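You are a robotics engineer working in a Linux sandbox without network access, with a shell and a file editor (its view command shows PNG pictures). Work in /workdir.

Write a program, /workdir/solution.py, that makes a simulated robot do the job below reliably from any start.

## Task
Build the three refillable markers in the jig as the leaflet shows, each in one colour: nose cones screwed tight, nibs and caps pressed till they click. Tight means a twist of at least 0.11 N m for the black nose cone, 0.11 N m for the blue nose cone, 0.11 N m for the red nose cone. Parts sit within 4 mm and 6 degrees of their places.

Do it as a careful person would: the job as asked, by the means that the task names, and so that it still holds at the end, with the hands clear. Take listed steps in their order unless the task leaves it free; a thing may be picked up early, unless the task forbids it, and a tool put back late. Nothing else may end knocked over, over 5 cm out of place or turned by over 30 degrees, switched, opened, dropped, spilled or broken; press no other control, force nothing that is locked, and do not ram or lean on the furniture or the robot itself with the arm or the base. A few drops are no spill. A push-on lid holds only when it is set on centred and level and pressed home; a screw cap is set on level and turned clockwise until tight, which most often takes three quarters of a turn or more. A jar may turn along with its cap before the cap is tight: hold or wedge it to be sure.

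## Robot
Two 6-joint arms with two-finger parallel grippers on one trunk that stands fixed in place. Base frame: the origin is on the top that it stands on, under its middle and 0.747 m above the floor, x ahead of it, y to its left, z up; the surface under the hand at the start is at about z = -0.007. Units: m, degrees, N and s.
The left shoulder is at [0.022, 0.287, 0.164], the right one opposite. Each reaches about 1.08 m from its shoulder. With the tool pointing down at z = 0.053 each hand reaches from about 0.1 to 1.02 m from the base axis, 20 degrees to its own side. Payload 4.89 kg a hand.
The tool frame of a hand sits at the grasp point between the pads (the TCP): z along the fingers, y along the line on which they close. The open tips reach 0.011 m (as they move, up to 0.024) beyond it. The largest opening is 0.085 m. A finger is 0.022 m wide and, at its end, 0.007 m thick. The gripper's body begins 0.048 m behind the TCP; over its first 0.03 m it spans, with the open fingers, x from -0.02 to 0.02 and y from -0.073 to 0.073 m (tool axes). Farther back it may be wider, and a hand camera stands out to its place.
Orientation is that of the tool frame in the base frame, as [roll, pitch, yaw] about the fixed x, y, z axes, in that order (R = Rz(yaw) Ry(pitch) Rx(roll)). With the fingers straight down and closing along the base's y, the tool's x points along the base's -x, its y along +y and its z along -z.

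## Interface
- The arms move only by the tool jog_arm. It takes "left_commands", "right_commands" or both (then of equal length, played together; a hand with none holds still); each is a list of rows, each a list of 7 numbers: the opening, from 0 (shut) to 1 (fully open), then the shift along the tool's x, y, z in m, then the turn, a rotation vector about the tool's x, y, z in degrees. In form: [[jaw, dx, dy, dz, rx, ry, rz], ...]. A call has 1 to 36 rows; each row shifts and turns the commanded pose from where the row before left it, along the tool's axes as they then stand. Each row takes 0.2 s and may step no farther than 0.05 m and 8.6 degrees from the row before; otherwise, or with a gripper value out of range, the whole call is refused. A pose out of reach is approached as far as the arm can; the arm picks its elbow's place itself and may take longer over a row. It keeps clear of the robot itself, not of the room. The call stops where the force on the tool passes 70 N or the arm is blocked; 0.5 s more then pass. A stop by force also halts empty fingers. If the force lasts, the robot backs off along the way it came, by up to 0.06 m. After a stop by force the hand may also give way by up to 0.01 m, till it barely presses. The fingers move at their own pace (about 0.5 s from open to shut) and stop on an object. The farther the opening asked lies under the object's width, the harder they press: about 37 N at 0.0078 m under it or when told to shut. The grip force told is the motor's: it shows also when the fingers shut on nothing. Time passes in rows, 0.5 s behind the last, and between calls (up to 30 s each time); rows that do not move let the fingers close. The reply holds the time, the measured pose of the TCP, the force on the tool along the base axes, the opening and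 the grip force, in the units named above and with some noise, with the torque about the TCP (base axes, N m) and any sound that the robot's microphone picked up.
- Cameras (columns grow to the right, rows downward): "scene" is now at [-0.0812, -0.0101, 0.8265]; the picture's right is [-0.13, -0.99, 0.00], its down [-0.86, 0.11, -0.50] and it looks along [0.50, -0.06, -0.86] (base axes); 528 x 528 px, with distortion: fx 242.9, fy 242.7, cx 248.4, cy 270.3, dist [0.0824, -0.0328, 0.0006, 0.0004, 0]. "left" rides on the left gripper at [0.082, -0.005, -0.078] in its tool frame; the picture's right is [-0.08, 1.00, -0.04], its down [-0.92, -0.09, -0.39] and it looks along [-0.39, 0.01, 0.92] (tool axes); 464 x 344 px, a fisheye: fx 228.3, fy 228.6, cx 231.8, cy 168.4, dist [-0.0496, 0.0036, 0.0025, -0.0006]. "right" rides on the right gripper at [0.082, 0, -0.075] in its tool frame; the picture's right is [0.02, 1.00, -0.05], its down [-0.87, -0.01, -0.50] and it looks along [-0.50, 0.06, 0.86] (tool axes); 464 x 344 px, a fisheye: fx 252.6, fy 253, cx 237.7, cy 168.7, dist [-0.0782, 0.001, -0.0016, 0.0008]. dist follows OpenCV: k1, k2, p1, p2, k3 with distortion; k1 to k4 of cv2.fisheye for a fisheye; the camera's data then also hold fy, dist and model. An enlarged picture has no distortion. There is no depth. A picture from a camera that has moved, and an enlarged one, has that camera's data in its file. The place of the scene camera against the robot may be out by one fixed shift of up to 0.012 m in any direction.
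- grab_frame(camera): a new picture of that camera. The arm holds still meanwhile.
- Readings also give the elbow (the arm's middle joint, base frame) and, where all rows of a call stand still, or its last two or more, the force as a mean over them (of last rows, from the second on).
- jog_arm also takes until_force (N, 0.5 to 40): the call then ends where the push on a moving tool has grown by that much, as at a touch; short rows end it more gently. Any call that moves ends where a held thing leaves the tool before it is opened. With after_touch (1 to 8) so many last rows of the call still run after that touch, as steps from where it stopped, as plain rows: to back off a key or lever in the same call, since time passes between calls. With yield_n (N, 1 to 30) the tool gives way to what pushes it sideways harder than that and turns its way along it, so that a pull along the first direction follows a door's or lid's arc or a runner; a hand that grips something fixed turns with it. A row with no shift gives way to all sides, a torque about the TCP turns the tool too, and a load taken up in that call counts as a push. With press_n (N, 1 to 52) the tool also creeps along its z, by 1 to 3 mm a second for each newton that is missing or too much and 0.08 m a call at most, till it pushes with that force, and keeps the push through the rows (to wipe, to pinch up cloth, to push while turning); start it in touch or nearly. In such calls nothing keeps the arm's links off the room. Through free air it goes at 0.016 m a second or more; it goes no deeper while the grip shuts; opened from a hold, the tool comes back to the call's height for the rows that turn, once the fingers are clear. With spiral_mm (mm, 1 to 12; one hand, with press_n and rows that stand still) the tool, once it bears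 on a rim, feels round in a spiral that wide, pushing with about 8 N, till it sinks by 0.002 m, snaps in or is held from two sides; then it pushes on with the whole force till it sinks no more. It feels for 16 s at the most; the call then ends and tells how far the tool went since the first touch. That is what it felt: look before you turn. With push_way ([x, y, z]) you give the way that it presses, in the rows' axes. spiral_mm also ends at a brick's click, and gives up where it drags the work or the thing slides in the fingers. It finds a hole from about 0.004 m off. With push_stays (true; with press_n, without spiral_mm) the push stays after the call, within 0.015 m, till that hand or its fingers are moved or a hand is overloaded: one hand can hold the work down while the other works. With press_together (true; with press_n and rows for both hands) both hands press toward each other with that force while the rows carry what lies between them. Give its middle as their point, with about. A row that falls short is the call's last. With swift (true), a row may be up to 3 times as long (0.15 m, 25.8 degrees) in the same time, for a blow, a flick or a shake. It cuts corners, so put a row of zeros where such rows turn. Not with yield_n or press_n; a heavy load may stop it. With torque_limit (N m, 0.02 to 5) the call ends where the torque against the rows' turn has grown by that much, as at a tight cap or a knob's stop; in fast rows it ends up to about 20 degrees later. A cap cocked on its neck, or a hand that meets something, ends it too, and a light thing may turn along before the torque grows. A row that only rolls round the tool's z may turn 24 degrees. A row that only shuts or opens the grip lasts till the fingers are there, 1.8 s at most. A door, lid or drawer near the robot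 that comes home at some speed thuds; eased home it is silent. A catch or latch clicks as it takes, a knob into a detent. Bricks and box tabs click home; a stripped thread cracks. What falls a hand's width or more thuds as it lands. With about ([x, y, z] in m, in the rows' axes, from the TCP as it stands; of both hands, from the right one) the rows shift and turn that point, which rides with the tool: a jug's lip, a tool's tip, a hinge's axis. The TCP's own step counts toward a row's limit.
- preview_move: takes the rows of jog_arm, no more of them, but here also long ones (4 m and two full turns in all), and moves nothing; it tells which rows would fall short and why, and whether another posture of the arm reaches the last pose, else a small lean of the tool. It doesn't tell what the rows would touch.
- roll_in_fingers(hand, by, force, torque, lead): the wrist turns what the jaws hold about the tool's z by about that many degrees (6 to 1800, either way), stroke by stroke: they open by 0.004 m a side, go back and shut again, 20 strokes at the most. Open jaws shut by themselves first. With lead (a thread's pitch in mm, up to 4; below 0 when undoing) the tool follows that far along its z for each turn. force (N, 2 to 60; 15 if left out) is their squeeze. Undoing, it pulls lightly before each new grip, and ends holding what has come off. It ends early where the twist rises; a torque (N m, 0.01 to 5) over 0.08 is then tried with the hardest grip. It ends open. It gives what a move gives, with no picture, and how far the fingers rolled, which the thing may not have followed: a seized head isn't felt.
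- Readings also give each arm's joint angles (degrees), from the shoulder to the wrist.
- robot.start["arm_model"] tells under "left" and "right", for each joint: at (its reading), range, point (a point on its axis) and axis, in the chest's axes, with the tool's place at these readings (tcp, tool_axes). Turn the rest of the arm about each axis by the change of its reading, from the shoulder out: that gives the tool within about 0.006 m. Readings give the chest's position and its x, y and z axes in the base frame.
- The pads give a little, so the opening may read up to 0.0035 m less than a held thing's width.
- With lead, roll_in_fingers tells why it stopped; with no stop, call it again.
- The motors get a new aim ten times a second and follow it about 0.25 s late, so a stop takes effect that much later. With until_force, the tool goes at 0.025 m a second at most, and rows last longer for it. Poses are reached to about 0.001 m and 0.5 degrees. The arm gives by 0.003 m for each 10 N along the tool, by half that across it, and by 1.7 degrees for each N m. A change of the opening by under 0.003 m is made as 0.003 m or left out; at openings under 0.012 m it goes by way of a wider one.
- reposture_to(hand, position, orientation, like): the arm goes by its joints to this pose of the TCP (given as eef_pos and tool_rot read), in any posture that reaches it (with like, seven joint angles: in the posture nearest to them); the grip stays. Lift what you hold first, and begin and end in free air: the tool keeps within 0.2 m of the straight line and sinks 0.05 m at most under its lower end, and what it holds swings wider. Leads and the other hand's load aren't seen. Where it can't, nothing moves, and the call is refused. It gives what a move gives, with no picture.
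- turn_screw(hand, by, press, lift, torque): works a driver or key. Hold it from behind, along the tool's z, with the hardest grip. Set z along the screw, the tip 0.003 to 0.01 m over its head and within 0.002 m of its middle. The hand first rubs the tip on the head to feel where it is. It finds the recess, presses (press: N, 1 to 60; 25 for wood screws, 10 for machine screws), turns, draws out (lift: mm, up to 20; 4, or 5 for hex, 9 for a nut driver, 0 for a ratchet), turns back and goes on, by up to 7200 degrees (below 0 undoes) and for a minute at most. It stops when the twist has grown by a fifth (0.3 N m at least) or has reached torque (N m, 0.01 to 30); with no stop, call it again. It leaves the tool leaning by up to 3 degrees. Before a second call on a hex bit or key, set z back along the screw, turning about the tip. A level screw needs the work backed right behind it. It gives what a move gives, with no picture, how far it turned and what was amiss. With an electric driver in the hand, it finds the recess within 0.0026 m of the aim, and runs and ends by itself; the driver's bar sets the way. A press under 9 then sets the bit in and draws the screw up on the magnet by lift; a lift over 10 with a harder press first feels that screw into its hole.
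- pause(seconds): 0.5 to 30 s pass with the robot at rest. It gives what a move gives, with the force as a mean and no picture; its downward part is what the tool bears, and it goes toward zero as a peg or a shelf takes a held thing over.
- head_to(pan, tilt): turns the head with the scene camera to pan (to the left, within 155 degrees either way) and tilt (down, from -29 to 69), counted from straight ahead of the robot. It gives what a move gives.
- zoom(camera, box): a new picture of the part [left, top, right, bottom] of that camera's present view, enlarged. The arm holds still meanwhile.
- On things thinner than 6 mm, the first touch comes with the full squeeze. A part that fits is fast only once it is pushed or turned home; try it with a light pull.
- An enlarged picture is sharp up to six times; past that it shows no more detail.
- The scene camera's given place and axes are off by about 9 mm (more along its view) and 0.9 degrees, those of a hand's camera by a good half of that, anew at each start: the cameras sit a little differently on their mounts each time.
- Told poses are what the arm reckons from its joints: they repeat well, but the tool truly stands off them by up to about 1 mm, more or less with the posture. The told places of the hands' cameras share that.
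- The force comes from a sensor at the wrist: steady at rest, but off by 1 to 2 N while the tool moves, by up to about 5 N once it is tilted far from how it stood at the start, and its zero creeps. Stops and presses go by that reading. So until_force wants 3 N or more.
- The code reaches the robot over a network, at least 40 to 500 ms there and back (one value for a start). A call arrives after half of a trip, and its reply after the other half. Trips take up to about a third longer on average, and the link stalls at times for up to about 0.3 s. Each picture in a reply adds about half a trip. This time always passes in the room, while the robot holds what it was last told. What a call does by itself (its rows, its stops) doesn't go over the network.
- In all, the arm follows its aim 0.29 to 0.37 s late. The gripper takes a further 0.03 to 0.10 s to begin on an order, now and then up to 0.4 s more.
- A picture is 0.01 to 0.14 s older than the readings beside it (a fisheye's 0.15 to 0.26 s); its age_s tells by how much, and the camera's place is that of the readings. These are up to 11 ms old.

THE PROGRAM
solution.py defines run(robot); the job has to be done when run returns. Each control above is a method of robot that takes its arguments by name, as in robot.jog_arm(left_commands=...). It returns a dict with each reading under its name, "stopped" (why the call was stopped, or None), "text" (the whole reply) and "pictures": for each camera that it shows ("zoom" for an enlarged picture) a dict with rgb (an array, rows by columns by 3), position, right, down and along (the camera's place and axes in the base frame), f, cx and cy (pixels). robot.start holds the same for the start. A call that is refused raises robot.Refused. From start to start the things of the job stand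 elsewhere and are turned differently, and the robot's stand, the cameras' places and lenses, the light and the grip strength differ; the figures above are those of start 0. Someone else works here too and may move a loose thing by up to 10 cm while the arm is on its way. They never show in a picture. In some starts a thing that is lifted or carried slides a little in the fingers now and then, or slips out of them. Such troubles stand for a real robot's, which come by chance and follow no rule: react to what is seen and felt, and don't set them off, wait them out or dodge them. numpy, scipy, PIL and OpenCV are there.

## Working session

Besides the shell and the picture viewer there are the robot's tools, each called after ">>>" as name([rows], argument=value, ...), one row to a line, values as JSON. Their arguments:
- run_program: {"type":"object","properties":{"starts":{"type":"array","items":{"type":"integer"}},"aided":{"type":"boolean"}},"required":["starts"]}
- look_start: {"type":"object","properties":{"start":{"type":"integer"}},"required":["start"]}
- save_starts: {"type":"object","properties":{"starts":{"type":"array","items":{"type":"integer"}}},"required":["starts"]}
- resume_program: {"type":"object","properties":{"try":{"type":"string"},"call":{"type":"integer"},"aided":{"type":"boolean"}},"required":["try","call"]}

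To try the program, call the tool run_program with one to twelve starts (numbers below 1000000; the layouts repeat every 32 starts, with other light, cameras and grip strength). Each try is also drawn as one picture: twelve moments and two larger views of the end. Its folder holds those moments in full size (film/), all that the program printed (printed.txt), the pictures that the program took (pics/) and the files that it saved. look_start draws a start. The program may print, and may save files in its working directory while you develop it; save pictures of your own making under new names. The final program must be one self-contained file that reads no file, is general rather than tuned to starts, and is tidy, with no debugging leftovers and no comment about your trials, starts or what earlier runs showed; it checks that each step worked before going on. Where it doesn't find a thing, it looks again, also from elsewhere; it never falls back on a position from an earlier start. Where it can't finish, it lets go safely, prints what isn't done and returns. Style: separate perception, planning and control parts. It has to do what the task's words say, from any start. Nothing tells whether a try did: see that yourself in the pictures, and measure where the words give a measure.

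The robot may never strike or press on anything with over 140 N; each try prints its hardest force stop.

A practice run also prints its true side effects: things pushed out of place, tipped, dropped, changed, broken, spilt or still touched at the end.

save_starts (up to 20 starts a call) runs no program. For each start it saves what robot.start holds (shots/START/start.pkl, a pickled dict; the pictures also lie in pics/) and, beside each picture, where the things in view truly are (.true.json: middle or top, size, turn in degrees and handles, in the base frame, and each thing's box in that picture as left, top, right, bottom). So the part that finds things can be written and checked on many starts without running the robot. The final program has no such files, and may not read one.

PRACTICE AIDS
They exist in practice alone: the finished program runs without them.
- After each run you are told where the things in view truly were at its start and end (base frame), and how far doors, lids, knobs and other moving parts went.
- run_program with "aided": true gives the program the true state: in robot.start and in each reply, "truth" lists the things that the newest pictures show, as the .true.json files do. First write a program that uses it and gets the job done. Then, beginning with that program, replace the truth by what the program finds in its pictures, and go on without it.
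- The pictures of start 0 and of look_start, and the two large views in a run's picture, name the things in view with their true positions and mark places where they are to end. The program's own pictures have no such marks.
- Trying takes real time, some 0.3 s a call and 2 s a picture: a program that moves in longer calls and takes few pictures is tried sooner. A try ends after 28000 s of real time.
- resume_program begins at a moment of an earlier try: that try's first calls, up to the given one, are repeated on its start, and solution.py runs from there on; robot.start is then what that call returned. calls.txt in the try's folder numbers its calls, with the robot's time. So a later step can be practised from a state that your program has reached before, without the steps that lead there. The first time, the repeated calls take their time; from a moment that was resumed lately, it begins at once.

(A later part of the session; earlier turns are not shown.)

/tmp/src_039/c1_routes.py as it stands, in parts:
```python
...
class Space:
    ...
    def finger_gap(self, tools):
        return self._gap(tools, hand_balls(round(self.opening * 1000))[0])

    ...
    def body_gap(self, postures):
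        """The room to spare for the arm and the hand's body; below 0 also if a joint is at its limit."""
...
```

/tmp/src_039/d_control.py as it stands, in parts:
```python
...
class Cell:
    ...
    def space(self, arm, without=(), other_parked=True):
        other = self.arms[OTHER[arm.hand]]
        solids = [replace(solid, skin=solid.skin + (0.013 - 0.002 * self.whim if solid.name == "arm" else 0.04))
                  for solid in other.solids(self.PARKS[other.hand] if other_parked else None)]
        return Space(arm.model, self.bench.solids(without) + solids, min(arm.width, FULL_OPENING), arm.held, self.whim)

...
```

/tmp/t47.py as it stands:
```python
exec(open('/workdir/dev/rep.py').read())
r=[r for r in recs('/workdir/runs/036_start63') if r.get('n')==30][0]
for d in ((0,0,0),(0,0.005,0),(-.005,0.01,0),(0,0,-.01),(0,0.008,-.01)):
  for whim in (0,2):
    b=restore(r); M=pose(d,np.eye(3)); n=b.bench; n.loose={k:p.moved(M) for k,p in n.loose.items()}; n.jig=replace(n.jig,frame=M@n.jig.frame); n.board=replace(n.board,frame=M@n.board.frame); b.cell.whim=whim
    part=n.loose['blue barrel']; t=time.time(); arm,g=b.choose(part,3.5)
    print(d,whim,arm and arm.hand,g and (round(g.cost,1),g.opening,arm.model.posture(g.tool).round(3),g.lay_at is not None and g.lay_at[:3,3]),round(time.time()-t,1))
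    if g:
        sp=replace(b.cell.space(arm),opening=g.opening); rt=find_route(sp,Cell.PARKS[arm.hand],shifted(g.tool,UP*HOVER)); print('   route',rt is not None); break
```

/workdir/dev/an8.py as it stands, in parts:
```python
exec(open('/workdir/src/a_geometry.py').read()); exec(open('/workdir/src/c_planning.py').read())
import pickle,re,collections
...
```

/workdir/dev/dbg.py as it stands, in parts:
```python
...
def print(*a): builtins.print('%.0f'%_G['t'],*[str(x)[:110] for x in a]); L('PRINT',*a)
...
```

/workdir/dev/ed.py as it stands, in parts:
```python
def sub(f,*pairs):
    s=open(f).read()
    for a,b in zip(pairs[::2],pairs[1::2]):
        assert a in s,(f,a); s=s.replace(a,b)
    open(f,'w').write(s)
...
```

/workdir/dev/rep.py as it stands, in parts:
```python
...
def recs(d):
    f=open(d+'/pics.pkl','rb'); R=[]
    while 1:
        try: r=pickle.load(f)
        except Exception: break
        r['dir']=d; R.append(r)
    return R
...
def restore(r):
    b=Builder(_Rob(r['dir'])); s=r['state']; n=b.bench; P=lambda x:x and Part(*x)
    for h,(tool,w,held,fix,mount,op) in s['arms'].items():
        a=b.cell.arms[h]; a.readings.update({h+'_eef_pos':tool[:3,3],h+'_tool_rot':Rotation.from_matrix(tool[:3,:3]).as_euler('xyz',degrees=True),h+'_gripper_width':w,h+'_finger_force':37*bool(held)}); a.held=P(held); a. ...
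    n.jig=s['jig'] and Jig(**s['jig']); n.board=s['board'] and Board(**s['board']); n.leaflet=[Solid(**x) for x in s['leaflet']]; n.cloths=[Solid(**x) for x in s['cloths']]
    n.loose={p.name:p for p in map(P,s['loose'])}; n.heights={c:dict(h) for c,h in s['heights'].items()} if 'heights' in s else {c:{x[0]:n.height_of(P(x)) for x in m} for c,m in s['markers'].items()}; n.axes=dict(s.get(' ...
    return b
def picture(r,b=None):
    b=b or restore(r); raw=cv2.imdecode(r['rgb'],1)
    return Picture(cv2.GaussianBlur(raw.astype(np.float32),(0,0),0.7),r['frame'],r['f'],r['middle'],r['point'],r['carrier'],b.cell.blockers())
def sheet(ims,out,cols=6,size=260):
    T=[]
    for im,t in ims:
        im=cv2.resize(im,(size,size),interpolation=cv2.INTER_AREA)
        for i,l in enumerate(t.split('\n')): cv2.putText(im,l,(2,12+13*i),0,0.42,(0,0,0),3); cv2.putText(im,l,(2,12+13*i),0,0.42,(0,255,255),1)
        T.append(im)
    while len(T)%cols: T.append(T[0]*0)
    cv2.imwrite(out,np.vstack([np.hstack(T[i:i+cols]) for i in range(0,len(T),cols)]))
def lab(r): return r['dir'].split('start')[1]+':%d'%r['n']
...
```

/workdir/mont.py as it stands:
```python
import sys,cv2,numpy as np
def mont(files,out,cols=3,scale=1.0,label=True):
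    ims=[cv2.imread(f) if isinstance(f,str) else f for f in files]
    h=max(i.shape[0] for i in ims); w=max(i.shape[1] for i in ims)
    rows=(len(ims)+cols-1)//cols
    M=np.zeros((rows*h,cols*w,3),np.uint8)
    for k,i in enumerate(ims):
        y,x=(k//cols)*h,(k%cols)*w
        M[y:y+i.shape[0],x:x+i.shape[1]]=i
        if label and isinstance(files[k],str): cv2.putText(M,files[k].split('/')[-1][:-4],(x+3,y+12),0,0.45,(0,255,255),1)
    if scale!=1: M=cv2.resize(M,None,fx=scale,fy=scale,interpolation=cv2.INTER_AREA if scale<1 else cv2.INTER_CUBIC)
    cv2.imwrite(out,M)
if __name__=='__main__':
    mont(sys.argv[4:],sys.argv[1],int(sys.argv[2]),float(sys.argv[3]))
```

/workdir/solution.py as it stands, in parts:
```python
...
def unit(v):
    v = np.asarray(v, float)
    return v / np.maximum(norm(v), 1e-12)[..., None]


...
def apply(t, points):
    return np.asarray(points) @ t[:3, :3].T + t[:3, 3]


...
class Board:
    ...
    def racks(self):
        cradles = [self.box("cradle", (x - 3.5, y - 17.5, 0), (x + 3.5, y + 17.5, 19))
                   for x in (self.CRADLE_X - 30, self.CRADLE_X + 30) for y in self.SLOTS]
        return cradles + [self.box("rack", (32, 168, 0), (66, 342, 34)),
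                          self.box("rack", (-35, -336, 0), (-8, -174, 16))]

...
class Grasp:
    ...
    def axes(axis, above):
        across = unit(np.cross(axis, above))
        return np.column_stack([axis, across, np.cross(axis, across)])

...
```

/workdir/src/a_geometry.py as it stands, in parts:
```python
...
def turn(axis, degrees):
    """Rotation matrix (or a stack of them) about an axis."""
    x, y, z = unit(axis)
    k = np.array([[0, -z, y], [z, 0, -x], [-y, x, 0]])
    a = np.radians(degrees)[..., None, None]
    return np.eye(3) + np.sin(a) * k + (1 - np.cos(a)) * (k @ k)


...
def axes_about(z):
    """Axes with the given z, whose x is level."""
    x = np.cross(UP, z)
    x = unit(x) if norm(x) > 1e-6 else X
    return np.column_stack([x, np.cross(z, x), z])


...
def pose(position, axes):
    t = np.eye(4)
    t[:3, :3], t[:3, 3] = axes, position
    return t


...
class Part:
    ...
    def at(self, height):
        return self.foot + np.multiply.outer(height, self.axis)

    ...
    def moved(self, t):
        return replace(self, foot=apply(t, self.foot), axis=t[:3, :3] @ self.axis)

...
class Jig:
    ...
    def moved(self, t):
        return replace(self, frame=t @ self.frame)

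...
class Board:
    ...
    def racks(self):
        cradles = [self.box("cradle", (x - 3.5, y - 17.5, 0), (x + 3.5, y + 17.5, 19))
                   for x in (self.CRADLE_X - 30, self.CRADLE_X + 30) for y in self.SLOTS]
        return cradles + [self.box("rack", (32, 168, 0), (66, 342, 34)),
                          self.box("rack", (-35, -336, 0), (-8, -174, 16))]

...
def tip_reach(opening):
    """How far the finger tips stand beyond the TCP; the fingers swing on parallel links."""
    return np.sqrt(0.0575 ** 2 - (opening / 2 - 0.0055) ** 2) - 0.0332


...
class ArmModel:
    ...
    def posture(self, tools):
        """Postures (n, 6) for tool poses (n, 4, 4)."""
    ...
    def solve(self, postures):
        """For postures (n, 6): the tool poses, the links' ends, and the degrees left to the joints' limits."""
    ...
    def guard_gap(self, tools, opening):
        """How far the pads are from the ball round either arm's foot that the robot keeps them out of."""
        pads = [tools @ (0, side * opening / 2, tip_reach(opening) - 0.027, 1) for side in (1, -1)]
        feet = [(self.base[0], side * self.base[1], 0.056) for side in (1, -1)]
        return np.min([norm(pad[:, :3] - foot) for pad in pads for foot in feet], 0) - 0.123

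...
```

```bash
cd /workdir && ls runs/042_start95/pics && python3 -c "
import cv2,glob,numpy as np
fs=sorted(glob.glob('runs/042_start95/pics/*.png'))[-2:]
ims=[cv2.imread(f) for f in fs]
ims=[cv2.resize(i,(int(i.shape[1]*640/i.shape[0]),640)) for i in ims]
cv2.imwrite('/tmp/v.png',np.clip(np.hstack(ims)*1.8,0,255).astype('uint8'))"; cat src/e1_scout.py
```

```text
106_right.json
106_right.png
107_zoom.json
107_zoom.png


# ======================================================================================
# The job
# ======================================================================================

# Views of the jig that tell how a hand's camera sits: heading (inward), tilt and distance.
CALIBRATION_VIEWS = [(20, 0, 0.33), (-60, 15, 0.17), (-30, -20, 0.2), (60, 25, 0.17), (90, -20, 0.2),
                     (0, 30, 0.17), (140, 0, 0.2), (30, 0, 0.24)]
# Strips across the board (its y in millimetres) in which parts are looked for first, and the strips beside them.
STRIPS = {"right": (-130, -370), "left": (90, 290)}
OUTER_STRIPS = (-580, 520)


class Scout:
    """Takes the cameras to where they are needed, and keeps the bench up to date."""

    def __init__(self, cell):
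        self.cell, self.bench = cell, cell.bench
        self.last_seen = {}  # where each lost part was, by name
        self.dead_ends = []  # guesses that a closer look did not bear out

    def arms_for(self, point):
        """Both arms, first the one that is nearer to the point or at work already."""
        return sorted(self.cell.arms.values(),
                      key=lambda arm: norm(point - arm.model.base) + 0.3 * self.cell.parked(arm))

    def take_view(self, arms, points, views, hiders=(), prefer=None):
        """Takes a camera to the best of the views (cost, heading, tilt, distance) of the points; returns its arm.

        `prefer` gives a further cost for each direction from the points to the camera.
        """
        middle, best = points.mean(0), (np.inf, None, None)
        for arm in arms:
            mount = arm.camera.mount
            tools = np.array([view_pose(mount, middle, *view[1:], 25 if view[3] < 0.3 else 15) for view in views])
            costs = np.array([view[0] for view in views], float) + 0.8 * (arm is not arms[0])
            if prefer is not None:
                costs += prefer(unit((tools @ mount)[:, :3, 3] - middle))
            cost, tool = plan_view(self.cell.space(arm), mount, arm.posture, tools, costs, points, list(hiders))
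            best = min(best, (cost, arm, tool), key=lambda view: view[0])
            if best[0] < 1.5:
                break
        cost, arm, tool = best
        if arm is None:
            raise Trouble("no camera gets to see the place")
        self.cell.go(arm, tool, FULL_OPENING)
        return arm

    def look_closely(self, points, radius, hiders, prefer):
        views = [(4 * (distance - 0.17), heading, tilt, distance) for heading in range(0, 360, 20)
                 for tilt in (35, 20, 5, -15) for distance in (0.17, 0.22, 0.29)]
        arm = self.take_view(self.arms_for(points.mean(0)), points, views, hiders + self.bench.cloths, prefer)
        return self.cell.picture(arm, points.mean(0), radius)

    def look_over(self, point, arms=None):
        """Two pictures from high above that show a strip of the table, from front to back."""
        views = [(3 * abs(np.cos(np.radians(heading))) + abs(tilt) / 30, heading, tilt, 0.45)
                 for heading in range(0, 360, 15) for tilt in (0, -15, 15, -30)]
        arm = self.take_view(arms or self.arms_for(point), point[None], views)
        return [self.cell.picture(arm, point + side * arm.tool[:3, 1], 0.17) for side in (-0.125, 0.125)]

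    def set_jig(self, jig):
        self.bench.jig, self.bench.board = jig, Board(jig.frame, jig.scale)

    def find_jig(self):
        """Finds the jig roughly, with the head's camera or else a hand's, and the leaflet that stands behind it."""
        cell, still = self.cell, np.eye(4)
        cell.robot.head_to(pan=-8, tilt=60)
        head = Camera(cell.robot, "scene", cell.robot.grab_frame(camera="scene")["pictures"]["scene"], still)
        aims = np.array([(0.35, -0.03, 0.04), (0.35, -0.18, 0.04), (0.35, 0.12, 0.04), (0.5, -0.03, 0.04)])
        pictures = itertools.chain((head.enlarge(still, aim, radius, []) for radius in (0.24, 0.17) for aim in aims),
                                   (picture for aim in aims for picture in self.look_over(aim)))
        dots = next(filter(None, (find_dots(picture, Jig.HEIGHT) for picture in pictures)), None)
        if dots is None:
            raise Trouble("the jig is nowhere to be seen")
        self.set_jig(Jig.under([dot.foot for dot in dots], [dot.colour for dot in dots]))
        board = self.bench.board
        self.bench.leaflet = [board.box("leaflet", (130, -110, 0), (400, 520, 300))]
        if self.bench.unseen:
            self.bench.unseen.append(board.box("unseen", (32, 168, 0), (66, 342, 115)))
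        return [head.enlarge(still, aim, radius, cell.blockers()) for aim, radius in
                ((dots[1].foot, 0.17), (board.point(130, 220, 100), 0.33))]

    def calibrate_hand(self, arm, doubt):
        """Looks at the jig from several sides, which tells both how the camera sits and where the jig is."""
        camera, rough, sightings = arm.camera, self.bench.jig, []
        for heading, tilt, distance in CALIBRATION_VIEWS:
            heading *= 1 if arm.hand == "right" else -1
            views = [(abs(off) / 30 + 2 * (1 - share) + 20 * more, heading + off, tilt * share, distance + more)
                     for off in range(-30, 31, 15) for share in (1, 0.5, 0) for more in (0, 0.04)]
            middle = self.bench.jig.dots[1].foot
            try:
                self.take_view([arm], middle[None], views)
            except Trouble:
                continue
            picture = self.cell.picture(arm, middle, 0.115)
            dots = find_dots(picture, middle[2])
            if dots:
                sightings.append(sighting(picture, dots, camera.fix))
                camera.fix, jig = calibrate(sightings, rough, doubt, camera.told_mount[:3, 3])
                self.set_jig(jig)
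            if len(sightings) == 5:
                return
        if len(sightings) < 3:
            raise Trouble(f"the {arm.hand} hand's camera does not see the jig")

    def place_leaflet(self, of_jig, of_leaflet):
        dots = find_dots(of_jig, self.bench.jig.dots[1].foot[2])
        if dots:
            fix = calibrate([sighting(of_jig, dots, np.eye(4))], self.bench.jig, 1e-5, of_jig.place)[0]
            of_leaflet = of_leaflet.corrected(fix)
        frame = find_leaflet(of_leaflet, self.bench.board)
        if frame is not None:
            self.bench.leaflet = [replace(solid, skin=0.002 if dots else 0.015) for solid in leaflet_solids(frame)]

    def jig_is_in_place(self):
        dots = self.bench.jig.dots
        points, hiders = np.vstack([dot.surface() for dot in dots]), self.bench.hiders(dots)
        picture = self.look_closely(points, 0.115, hiders, lambda ways: 3 * (1 - ways[:, 2]))
        fit = fit_outlines(dots, [picture], freedom((0.002, 0.002, 0), 0), 0.003, hiders)
        return fit.match > 0.5 and norm(fit.motion[:3, 3]) < 0.002

    def survey(self):
        """Finds the jig, the leaflet, the duster and as many of the loose parts as show from above."""
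        bench, pictures, from_head = self.bench, [], None
        if bench.unseen or not self.jig_is_in_place():
            self.cell.clear_the_view()
            from_head = self.find_jig()
        for hand, doubt in (("right", 0.02), ("left", 0.001)):
            arm = self.cell.arms[hand]
            if from_head:
                self.calibrate_hand(arm, doubt)
                self.place_leaflet(*from_head)
            for y in STRIPS[hand]:
                pictures += self.look_over(bench.board.point(20, y, 0), [arm])
        bench.cloths, bench.loose, bench.unseen = find_cloths(pictures, bench.board), {}, []
        for kinds in (("barrel", "cartridge"), ("cone", "cap", "nib")):
            for colour in COLOURS:
                leads = self.leads(pictures, [kind for kind in kinds if kind not in bench.heights[colour]], colour)
                bench.loose.update({part.name: part for part in best_set(leads)})

    def leads(self, pictures, kinds, colour, doubted=()):
        """Where the pictures seem to show parts of these kinds: (score, part), best first.

        The places of known parts are left out, but for the doubted ones, which may have been mistaken.
        """
        board, hiders = self.bench.board, self.bench.hiders(doubted)
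        ways = [way for kind in kinds for way in racked(kind, colour, board)]
        found = [assess(way, [picture], resting_freedom(way), hiders, 0.004)
                 for way in ways for picture in pictures if picture.shows(way.centre)]
        found = [(score + 0.3, part) for score, part in found if score > 0.3]
        kinds = [kind for kind in kinds if not any(part.kind == kind and score > 0.75 for score, part in found)]
        found += [lead for picture in pictures if kinds for lead in search(picture, kinds, colour, board, hiders)]
        taken = [part for part in self.bench.parts() if part not in doubted]
        found = [lead for lead in found if not any(overlap(lead[1], part) for part in taken)]
        return sorted(found, key=lambda lead: -lead[0])

    def inspect(self, part):
        """Looks at a loose part from two sides: (the part as it lies, the pictures), or None if it isn't there."""
        board, hiders, pictures = self.bench.board, self.bench.hiders([part]), []

        def prefer(ways):
            costs = 0.5 * (ways[:, 2] < 0.6) + sum(apart(ways, picture.place - part.centre) for picture in pictures)
            end_wanted = part.kind == "cap" and not any(facing(part, picture) > 0.45 for picture in pictures)
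            return costs + end_wanted * 6 * np.clip(0.55 - np.abs(ways @ part.axis), 0, 1)

        for least in (0.25, 0.45 - 0.04 * self.cell.whim):
            points = part.surface()
            upper = points[points[:, 2] > part.centre[2] - 0.003]
            pictures.append(self.look_closely(upper, 0.025 + part.length / 2, hiders, prefer))
            score, part = locate(part, pictures, board, hiders)
            if score < least:
                return None
        twin = {"cone": "cap", "cap": "cone"}.get(part.kind)
        if twin and locate(replace(part, kind=twin), pictures, board, hiders)[0] > score + 0.05:
            return None
        turned = part.kind == "cap" and wrong_way_round(part, max(pictures, key=lambda picture: facing(part, picture)))
        return flipped(part) if turned else part, pictures

    def lose(self, name, place):
        self.bench.loose.pop(name, None)
        self.last_seen[name] = np.r_[place[:2], self.bench.board.frame[2, 3]]

    def find(self, kind, colour):
        """Finds a loose part, where it was or else wherever it has got to: (part, close pictures of it)."""
        bench, name = self.bench, f"{colour} {kind}"
        for guess in self.guesses(kind, colour):
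            known = bench.loose
            bench.loose = {name: guess, **{part.name: part for part in known.values() if not overlap(part, guess)}}
            try:
                found = self.inspect(guess)
            except Trouble:
                found = None
            if found:
                bench.loose[name] = found[0]
                return found
            bench.loose = known
            self.dead_ends.append(guess)
        self.dead_ends = []
        raise Trouble(f"the {name} is nowhere to be seen")

    def guesses(self, kind, colour):
        bench, name = self.bench, f"{colour} {kind}"
        if name in bench.loose:
            known = bench.loose[name]
            self.lose(name, known.centre)
            yield known
        near = self.last_seen.get(name, bench.board.frame[:3, 3])
        strips = [bench.board.point(20, y, 0) for y in (*STRIPS["right"], *STRIPS["left"], *OUTER_STRIPS)]
        strips.sort(key=lambda point: norm(point - near))
        for point in [near, *strips, *(point + off for off in ([-0.14, 0.1, 0], [0.12, -0.06, 0]) for point in strips)]:
            try:
                pictures = self.look_over(point)
            except Trouble:
                continue
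            doubted = [part for part in bench.loose.values() if part.colour == colour]
            for score, guess in self.leads(pictures, [kind], colour, doubted):
                least = 0.65 if any(overlap(guess, part) for part in doubted) else 0.45
                if score > least and not any(end.name == name and overlap(end, guess) for end in self.dead_ends):
                    yield guess

    def confirm(self, arm, part, pictures):
        """A last look at a part from just above it; returns how it lies against what was thought."""
        board, hiders = self.bench.board, self.bench.hiders([part])
        picture = self.cell.picture(arm, part.centre, 0.015 + part.length / 2)
        free = freedom((0.0015, 0.0015, 0.0005), (0.5, 0.5, 2))
        motion = fit_outlines([part], pictures + [picture], free, 0.002, hiders).motion
        if fit_outlines([part.moved(motion)], [picture], free / 10, 0.0005, hiders).match < 0.5 - 0.1 * self.cell.whim:
            raise Trouble(f"the {part.name} is no longer where it was")
        return motion

    def see_held(self, arm):
        """Notes how the part sits in the fingers now, and makes sure that it is the right way round."""
        part, hiders = arm.held.moved(arm.tool), self.bench.hiders()
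        picture = self.cell.picture(arm, part.centre, 0.012 + part.length / 2)
        score, seen = fit_held(part, picture, arm.tool, hiders)
        if not arm.squeezes or score < 0.22 - 0.05 * self.cell.whim:
            raise Trouble("it does not sit well in the fingers")
        if (part.kind == "nib" and fit_held(flipped(part), picture, arm.tool, hiders)[0] > score + 0.1
                or part.kind == "cap" and facing(seen, picture) > 0.55 and wrong_way_round(seen, picture)):
            raise Trouble("it is the wrong way round in the fingers")
        arm.held = seen.moved(np.linalg.inv(arm.tool))

    def landmarks(self, colour):
        """What the next part of a marker is lined up with, points on it that should show, and what may hide it."""
        bench = self.bench
        marker, dots = bench.marker(colour), bench.jig.dots
        if not marker:
            return dots, dots[bench.jig.colours.index(colour)].surface() + UP * 0.001, bench.hiders(dots)
        if len(marker) == 1:
            mouth = replace(bench.in_marker("mouth", colour, MOUTH_HEIGHT), colour="black")
            return [mouth], mouth.surface(), bench.hiders(marker)
        points = marker[-1].surface()
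        return marker, points[points[:, 2] > marker[-1].top[2] - 0.03], bench.hiders(marker)

    def see_target(self, arm, colour):
        """Looks past the held part at the place where it is to go; returns how far to the side of the plan that is."""
        parts, points, hiders = self.landmarks(colour)
        picture = self.cell.picture(arm, points.mean(0), 0.045)
        across_view = freedom((0.001, 0.001, 0), 0, axes_about(unit(picture.place - points.mean(0))))
        fit = fit_outlines(parts, [picture], across_view, 0.002, hiders + arm.held.moved(arm.tool).solids())
        return fit.motion[:3, 3] * [1, 1, 0] * (fit.match > 0.45)

    def see_marker(self, colour):
        """Whether the last part of a marker shows on it, from two sides or else two more; notes its lean."""
        bench, pictures = self.bench, []
        (*below, last), points, hiders = self.landmarks(colour)

        def prefer(ways):
            return 3 * np.abs(ways[:, 2] - 0.55) + sum(apart(ways, p.place - points.mean(0)) for p in pictures)

        for _ in range(2):
            for _ in range(2):
                pictures.append(self.look_closely(points, 0.055, hiders, prefer))
            fit = fit_outlines([last], pictures[-2:], freedom(0.0012, 0), 0.003, hiders + solids_of(below))
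            if fit.match > 0.6:
                bench.axes[colour] = unit(last.moved(fit.motion).top - bench.jig.floor(colour))
            if fit.match > 0.36:
                return True
        return False
```

View /tmp/v.png

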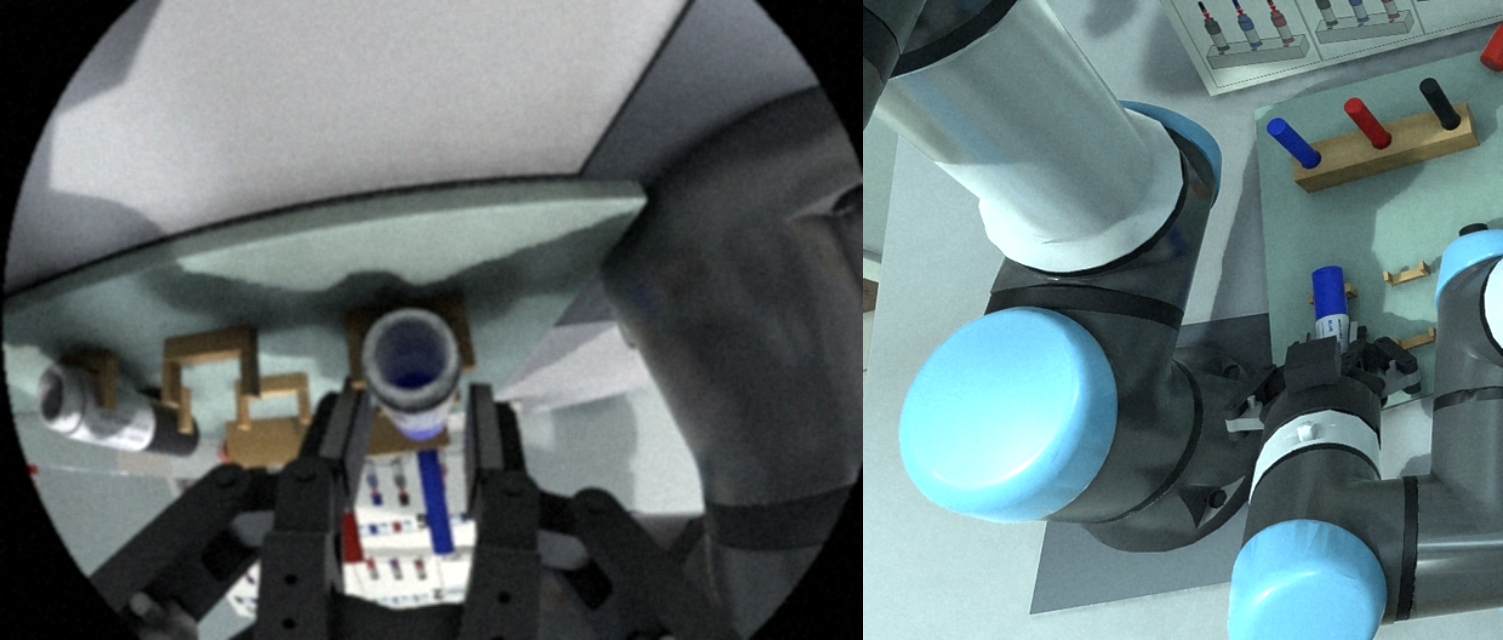

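```bash
cd /workdir && cat src/*.py > solution.py && cat dev/lib.py && cat > /tmp/t60.py <<'EOF'
exec(open('/workdir/dev/rep.py').read())
ims=[]
for d in ('036_start63','036_start33','036_start40','040_start74'):
  R=[r for r in recs('/workdir/runs/'+d) if r.get('tag') in('inspect','confirm') and r['state']['job'] and r['state']['job'][0]=='barrel']
  R.sort(key=lambda r: unit(r['frame'][:3,3]-r['point'])[2])
  for r in R[:2]:
    b=restore(r); p=picture(r,b); raw=cv2.imdecode(r['rgb'],1)[:,:,::-1].copy(); k=800/raw.shape[0]
    im=cv2.resize(np.clip(raw*(130/raw.mean()),0,255).astype('uint8'),None,fx=k,fy=k)
    for s in b.bench.board.racks()[:6]:
        C=np.array(list(itertools.product((-1,1),repeat=3))); P=s.centre+(C*s.half)@s.axes.T
        q=apply(np.linalg.inv(p.frame),P); uv=((q[:,:2]/q[:,2:]*p.f+p.middle)+.5)*k-.5
        for i in range(8):
            for j in range(i):
                if np.abs(C[i]-C[j]).sum()==2: cv2.line(im,tuple(np.int32(uv[i]*16)),tuple(np.int32(uv[j]*16)),(0,255,0),1,16,4)
    ims.append((im,lab(r)))
sheet(ims[:6],'/tmp/v.png',3,600)
EOF
OMP_NUM_THREADS=1 timeout 300 python3 /tmp/t60.py
```

```text
import glob,sys,pickle,json,time,os
sys.path.insert(0,'/workdir')
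for _f in sorted(glob.glob('/workdir/src/*.py')): exec(compile(open(_f).read(),_f,'exec'))
from mont import mont
np.set_printoptions(precision=4,suppress=True,linewidth=200)
def pic_of(l,blockers=None):
    d=l['pic']; car={'scene':np.eye(4),'left':l['L'],'right':l['R']}[l['cam']]
    bl=blockers if blockers is not None else ([] if l['cam']=='scene' else [x for x in hand_solids(car,l.get('w',0.085)) if x.name!='camera'])
    return Picture(cv2.GaussianBlur(d['rgb'].astype(np.float32),(0,0),0.7),frame_of(d),d['f'],np.array([d['cx'],d['cy']]),l['aim'],car,bl)
def bgr(p,g=0.7): return (255*(np.clip(p.rgb[:,:,::-1],0,255)/255)**g).astype(np.uint8).copy()
def draw(im,p,part,col=(0,255,0),solids=()):
    pts=outline(part,p)[0]; ok=p.shows(pts+unit(p.place-part.centre)*0.002,solids)
    for u,o in zip(p.project(pts),ok): cv2.circle(im,tuple(int(round(x*16)) for x in np.clip(u,-1e4,1e4)),12,col if o else (255,0,255),-1,cv2.LINE_AA,4)
    return im
KN={'barrel':'barrel','cartridge':'ink cartridge','cone':'nose cone','nib':'felt nib','cap':'broad cap'}
def load(d,sub=None):
    D=pickle.load(open(d+'/log.pkl','rb')); L=D['log']; o=dict(name=d,log=L,start=D['start'],truth={},jigs={},fix={},sg={})
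    for l in L: o['truth'].update(l['truth'])
    dots=find_dots(pic_of(L[0]),0.04); j0=Jig.under([x.foot for x in dots],[x.colour for x in dots]); o['j0']=j0
    for h in HANDS:
        S=[]
        for l in L:
            if l['tag']=='jig' and l['cam']==h:
                p=pic_of(l); x=find_dots(p,0.04); S.append((p,{y.colour:p.project(y.foot) for y in x}) if x else None)
        o['sg'][h]=S; o['fix'][h],o['jigs'][h]=calibrate([s for s in S if s],j0,0.02,np.array([0.08,0,-0.077]))
    o['jig']=o['jigs']['right']; p=pic_of(L[0])
    o['fix']['scene']=calibrate([(p,{y.colour:p.project(y.foot) for y in dots})],o['jig'],1e-5,p.place)[0]
    for l in L: l['p']=pic_of(l).corrected(o['fix'][l['cam']])
    return o
RUNS=sorted(glob.glob('/workdir/runs/02[78]_*'),key=lambda x:int(x.split('start')[1]))
def ortho(p,F,xr,yr,res,grid=0.01,g=0.7):
    xs=np.arange(xr[0],xr[1],res); ys=np.arange(yr[0],yr[1],res)
    P=F[:3,3]+xs[None,:,None]*F[:3,0]+ys[:,None,None]*F[:3,1]; u=p.project(P)
    im=(255*(p.sample(u)[:,:,::-1]/255)**g).astype(np.uint8).copy(); im[(u<0).any(-1)|(u>p.rgb.shape[0]).any(-1)]=0
    if grid:
        ov=im.copy()
        for ax,r in enumerate((xr,yr)):
            for k in np.arange(np.ceil(r[0]/grid),r[1]/grid):
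                c=int(round((k*grid-r[0])/res)); a,b=((c,0),(c,9999)) if ax==0 else ((0,c),(9999,c))
                cv2.line(ov,a,b,(0,255,255) if k%5==0 else (0,160,0),1)
                if k%5==0:
                    for q in (im,ov): cv2.putText(q,'%d'%round(k*grid*1000),(c+2,10) if ax==0 else (2,c-2),0,0.4,(0,255,255))
        im=cv2.addWeighted(im,0.75,ov,0.25,0)
    return im
def wire(im,p,s,col=(0,255,0)):
    C=np.array(list(itertools.product((-1,1),repeat=3))); P=s.centre+(C*s.half)@s.axes.T
    for i in range(8):
        for j in range(i):
            if np.abs(C[i]-C[j]).sum()==2:
                Q=np.linspace(P[i],P[j],20); Q=Q[(Q-p.place)@p.frame[:3,2]>0.03]
                if len(Q)>1: cv2.polylines(im,[(np.clip(p.project(Q),-1e4,1e4)*16).astype(np.int32)],False,col,1,cv2.LINE_AA,4)
    return im
def world(o):
    j=o['jig']; B=o['board']=Board(j.frame,j.scale); s=o['start']; lf=o['truth']['refillable marker leaflet']
    o['LF']=pose([*lf['centre'][:2],lf['foot_top_z'][0]],turn(UP,lf['yaw']+90))
    A={h:ArmModel(s['arm_model'][h],np.array(s['chest position'])) for h in HANDS}; o['arms']=A
    o['solids']=j.solids()+B.racks()+leaflet_solids(o['LF'])+POST+sum((a.foot_solids() for a in A.values()),[])
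    for l in o['log']:
        bl=[]
        for h,T in (('left',l['L']),('right',l['R'])): bl+=A[h].link_solids(T)+[x for x in hand_solids(T,l.get('w',0.085)) if x.name!='camera' or h!=l['cam']]
        l['p'].blockers=bl
    return o
```

View /tmp/v.png

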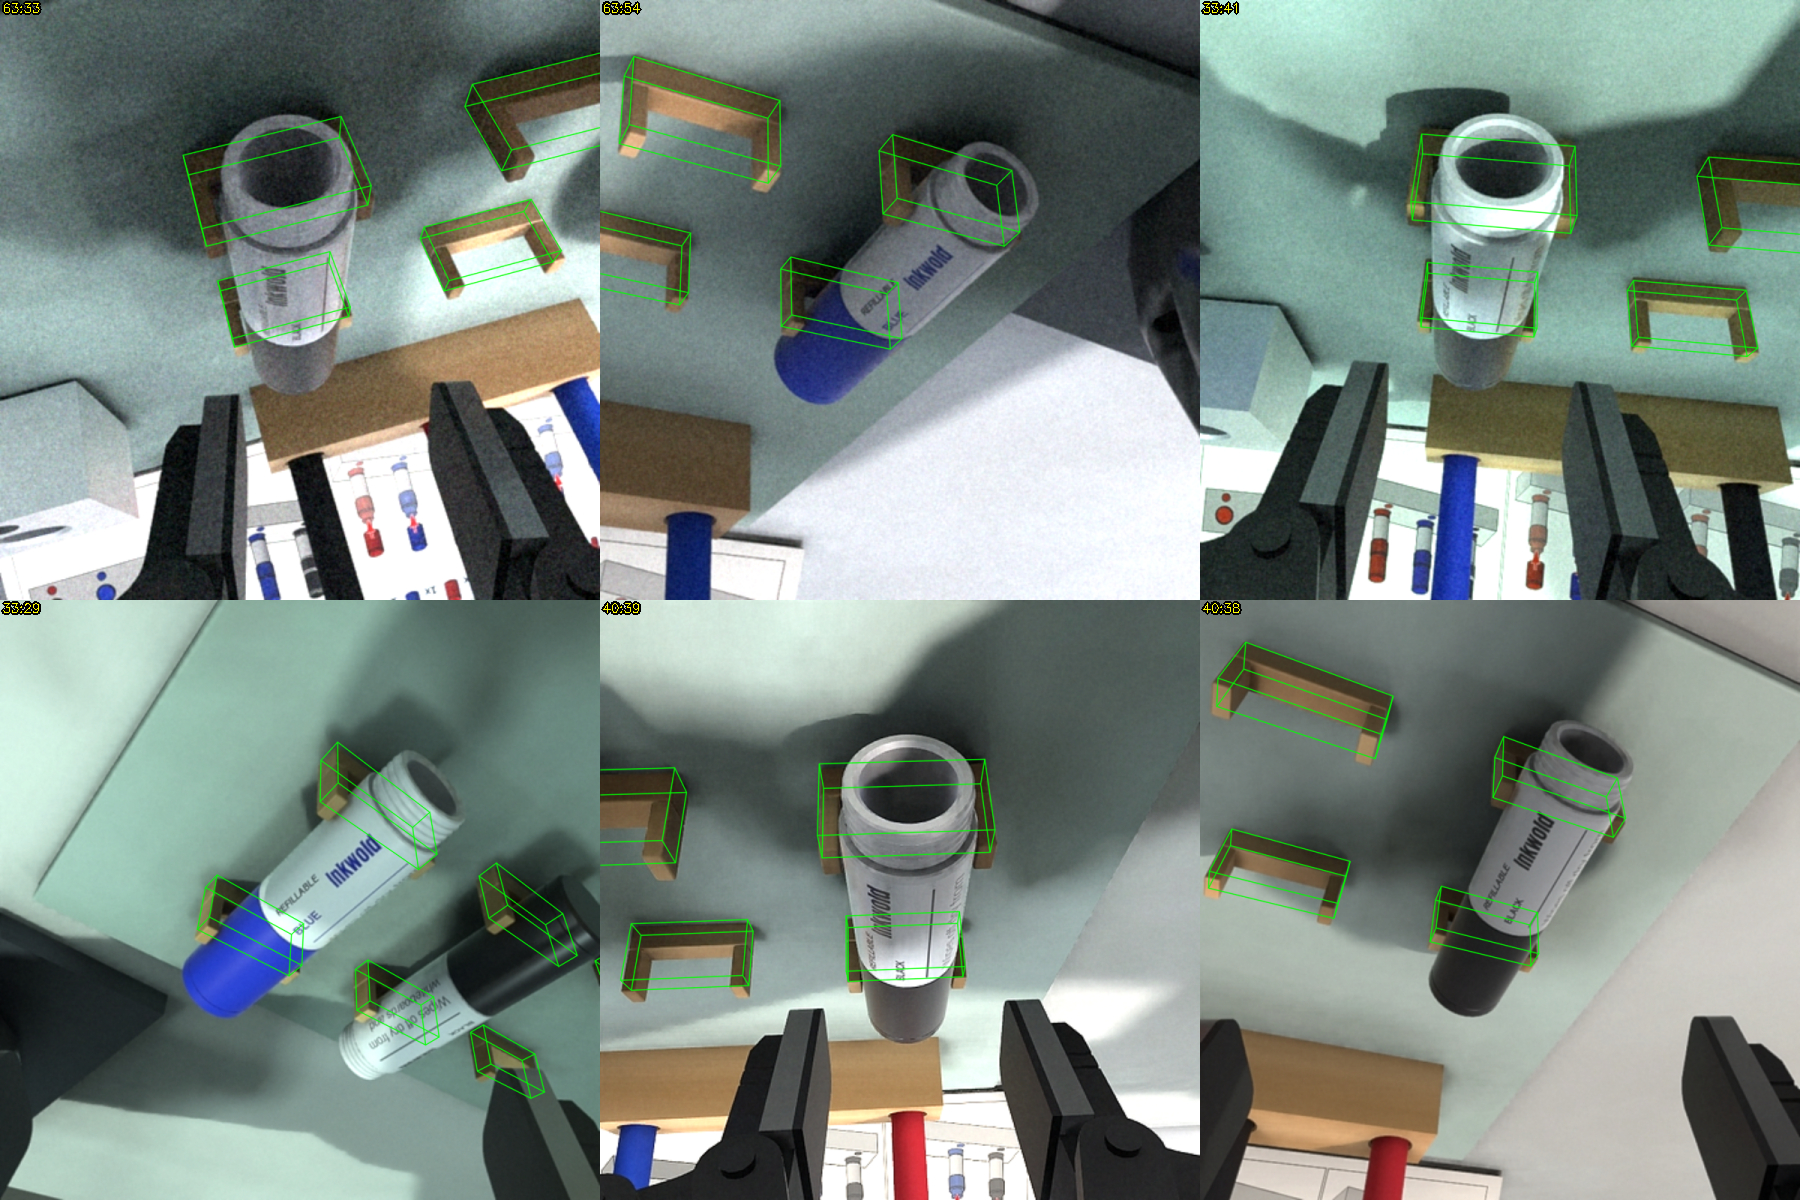

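```bash
cd /workdir && python3 - <<'EOF'
exec(open('dev/ed.py').read())
sub('src/a_geometry.py','(x - 3.5, y - 17.5, 0), (x + 3.5, y + 17.5, 19)','(x - 3.2, y - 17.5, 0), (x + 3.2, y + 17.5, 22)')
EOF
OMP_NUM_THREADS=1 timeout 300 python3 /tmp/t60.py; python3 -c "
import cv2
i=cv2.imread('/tmp/v.png'); cv2.imwrite('/tmp/v.png',cv2.resize(i,None,fx=.8,fy=.8,interpolation=cv2.INTER_AREA))"; OMP_NUM_THREADS=1 timeout 550 python3 /tmp/t47.py
```

```text
(0, 0, 0) 0 right (np.float64(4.9), np.float64(0.029467212562831885), array([[  0.111,   0.286,   0.044, -21.864, -38.484, -74.796]]), False) 1.6
   route True
(0, 0.005, 0) 0 None None 0.8
(0, 0.005, 0) 2 None None 0.9
(-0.005, 0.01, 0) 0 None None 0.8
(-0.005, 0.01, 0) 2 None None 0.9
(0, 0, -0.01) 0 right (np.float64(2.9), np.float64(0.037467212562831885), array([[  0.113,   0.286,   0.035, -21.032, -30.902, -73.495]]), False) 1.6
   route True
(0, 0.008, -0.01) 0 None None 0.8
(0, 0.008, -0.01) 2 None None 0.8
```

View /tmp/v.png

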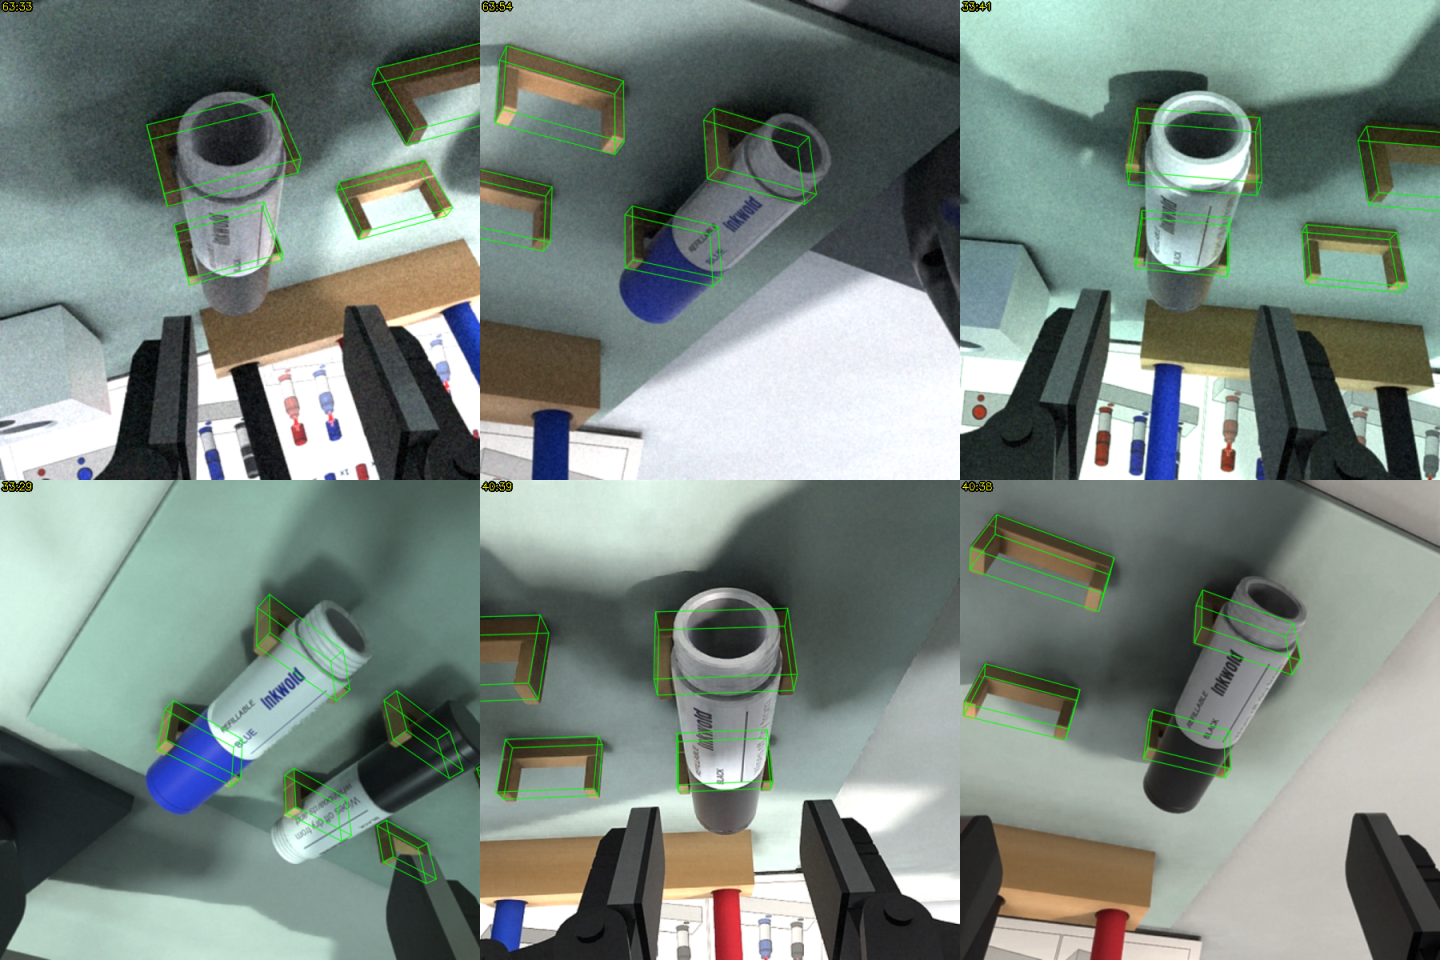

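```bash
cd /workdir && cat > /tmp/t61.py <<'EOF'
exec(open('/workdir/dev/rep.py').read())
r=[r for r in recs('/workdir/runs/036_start63') if r.get('n')==30][0]
for d in ((0,0,0),(0,0.005,0),(-.005,0.012,0),(-.01,0.02,0)):
    b=restore(r); M=pose(d,np.eye(3)); n=b.bench; n.loose={k:p.moved(M) for k,p in n.loose.items() if k=='blue barrel' or 'barrel' not in k}; n.jig=replace(n.jig,frame=M@n.jig.frame); n.board=replace(n.board,frame=M@n.board.frame)
    part=n.loose['blue barrel']; print(d,part.centre,part.axis)
    for arm in b.cell.arms.values():
        T=[];K=[]
        w=2*part.radius; op=w+0.007
        for hold,slant,lean,way in itertools.product(range(-3,98,4),range(35,150,10),range(-40,41,10),(1,-1)):
            side=turn(part.axis,lean)@axes_about(part.axis)[:,1]; across=np.cross(part.axis,side); along=-turn(across,slant)@part.axis; across=across*way
            axes=np.column_stack([np.cross(across,along),across,along]); T.append(pose(part.at(hold*part.scale/1000)+along*(0.004-tip_reach(w)),axes)); K.append((hold,slant,lean,way))
        T=np.array(T); sp=replace(b.cell.space(arm,[part.name]),opening=op); P=arm.model.posture(T)
        bg=sp.body_gap(P); fg=sp.finger_gap(T); gg=arm.model.guard_gap(T,op); sl=arm.model.solve(P)[2]
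        m=np.minimum(bg,fg*2); o=np.argsort(-m)
        print(' ',arm.hand,(m>0.001).sum())
        for i in o[:6]: print('    ',K[i],'body %.4f finger %.4f guard %.4f slack %.0f'%(bg[i],fg[i],gg[i],sl[i]))
EOF
OMP_NUM_THREADS=1 timeout 550 python3 /tmp/t61.py
```

```text
(0, 0, 0) [0.1323 0.2933 0.0269] [-0.9868 -0.162  -0.0006]
  left 118
     (41, 95, -20, -1) body 0.0087 finger 0.0062 guard 0.0203 slack 2
     (-3, 105, -20, 1) body 0.0081 finger 0.0056 guard 0.0456 slack 7
     (-3, 95, -30, 1) body 0.0169 finger 0.0039 guard 0.0471 slack 8
     (-3, 85, -30, 1) body 0.0144 finger 0.0039 guard 0.0446 slack 5
     (41, 95, -30, 1) body 0.0140 finger 0.0039 guard 0.0247 slack 6
     (41, 95, -30, -1) body 0.0086 finger 0.0039 guard 0.0247 slack 6
  right 155
     (57, 75, -20, -1) body 0.0098 finger 0.0055 guard 0.0118 slack 46
     (57, 75, -20, 1) body 0.0098 finger 0.0055 guard 0.0118 slack 46
     (53, 75, -20, 1) body 0.0088 finger 0.0056 guard 0.0129 slack 46
     (53, 75, -20, -1) body 0.0088 finger 0.0056 guard 0.0129 slack 46
     (41, 65, -20, -1) body 0.0098 finger 0.0041 guard 0.0151 slack 35
     (41, 65, -20, 1) body 0.0098 finger 0.0041 guard 0.0151 slack 35
(0, 0.005, 0) [0.1323 0.2983 0.0269] [-0.9868 -0.162  -0.0006]
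  left 107
     (-3, 95, -30, 1) body 0.0169 finger 0.0039 guard 0.0437 slack 7
     (-3, 85, -30, 1) body 0.0144 finger 0.0039 guard 0.0412 slack 4
     (41, 95, -30, -1) body 0.0086 finger 0.0039 guard 0.0206 slack 6
     (41, 95, -30, 1) body 0.0134 finger 0.0039 guard 0.0206 slack 6
     (45, 95, -30, 1) body 0.0123 finger 0.0039 guard 0.0190 slack 6
     (45, 95, -30, -1) body 0.0123 finger 0.0039 guard 0.0190 slack 6
  right 125
     (41, 95, -30, 1) body 0.0093 finger 0.0039 guard 0.0208 slack 52
     (41, 95, -30, -1) body 0.0086 finger 0.0039 guard 0.0208 slack 48
     (45, 95, -30, 1) body 0.0104 finger 0.0039 guard 0.0191 slack 52
     (45, 95, -30, -1) body 0.0104 finger 0.0039 guard 0.0191 slack 48
     (49, 95, -30, 1) body 0.0115 finger 0.0039 guard 0.0176 slack 52
     (49, 95, -30, -1) body 0.0115 finger 0.0039 guard 0.0176 slack 49
(-0.005, 0.012, 0) [0.1273 0.3053 0.0269] [-0.9868 -0.162  -0.0006]
  left 75
     (-3, 95, -30, 1) body 0.0169 finger 0.0039 guard 0.0354 slack 6
     (-3, 85, -30, 1) body 0.0144 finger 0.0039 guard 0.0328 slack 3
     (41, 95, -30, -1) body 0.0086 finger 0.0039 guard 0.0120 slack 5
     (45, 95, -30, -1) body 0.0104 finger 0.0039 guard 0.0104 slack 5
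     (49, 95, -30, -1) body 0.0088 finger 0.0039 guard 0.0088 slack 5
     (41, 85, -30, -1) body 0.0103 finger 0.0039 guard 0.0103 slack 3
  right 61
     (41, 85, -30, -1) body 0.0082 finger 0.0039 guard 0.0105 slack 53
     (41, 85, -30, 1) body 0.0082 finger 0.0039 guard 0.0105 slack 53
     (45, 85, -30, 1) body 0.0089 finger 0.0039 guard 0.0089 slack 53
     (45, 85, -30, -1) body 0.0089 finger 0.0039 guard 0.0089 slack 53
     (49, 85, -30, -1) body 0.0075 finger 0.0039 guard 0.0075 slack 53
     (49, 85, -30, 1) body 0.0075 finger 0.0039 guard 0.0075 slack 53
(-0.01, 0.02, 0) [0.1223 0.3133 0.0269] [-0.9868 -0.162  -0.0006]
  left 31
     (-3, 95, -30, 1) body 0.0094 finger 0.0039 guard 0.0264 slack 5
     (-3, 85, -30, 1) body 0.0077 finger 0.0039 guard 0.0237 slack 2
     (1, 95, -30, 1) body 0.0075 finger 0.0035 guard 0.0238 slack 5
     (1, 85, -30, 1) body 0.0064 finger 0.0026 guard 0.0213 slack 2
     (37, 95, -30, -1) body 0.0044 finger 0.0018 guard 0.0044 slack 4
     (41, 95, -30, -1) body 0.0026 finger 0.0039 guard 0.0026 slack 4
  right 15
     (-3, 95, -40, 1) body 0.0031 finger 0.0010 guard 0.0303 slack 45
     (1, 95, -40, 1) body 0.0042 finger 0.0010 guard 0.0278 slack 45
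     (-3, 85, -40, 1) body 0.0031 finger 0.0010 guard 0.0277 slack 51
     (41, 95, -40, -1) body 0.0025 finger 0.0010 guard 0.0073 slack 46
     (41, 95, -40, 1) body 0.0025 finger 0.0010 guard 0.0073 slack 46
     (45, 95, -40, 1) body 0.0045 finger 0.0010 guard 0.0057 slack 46
```

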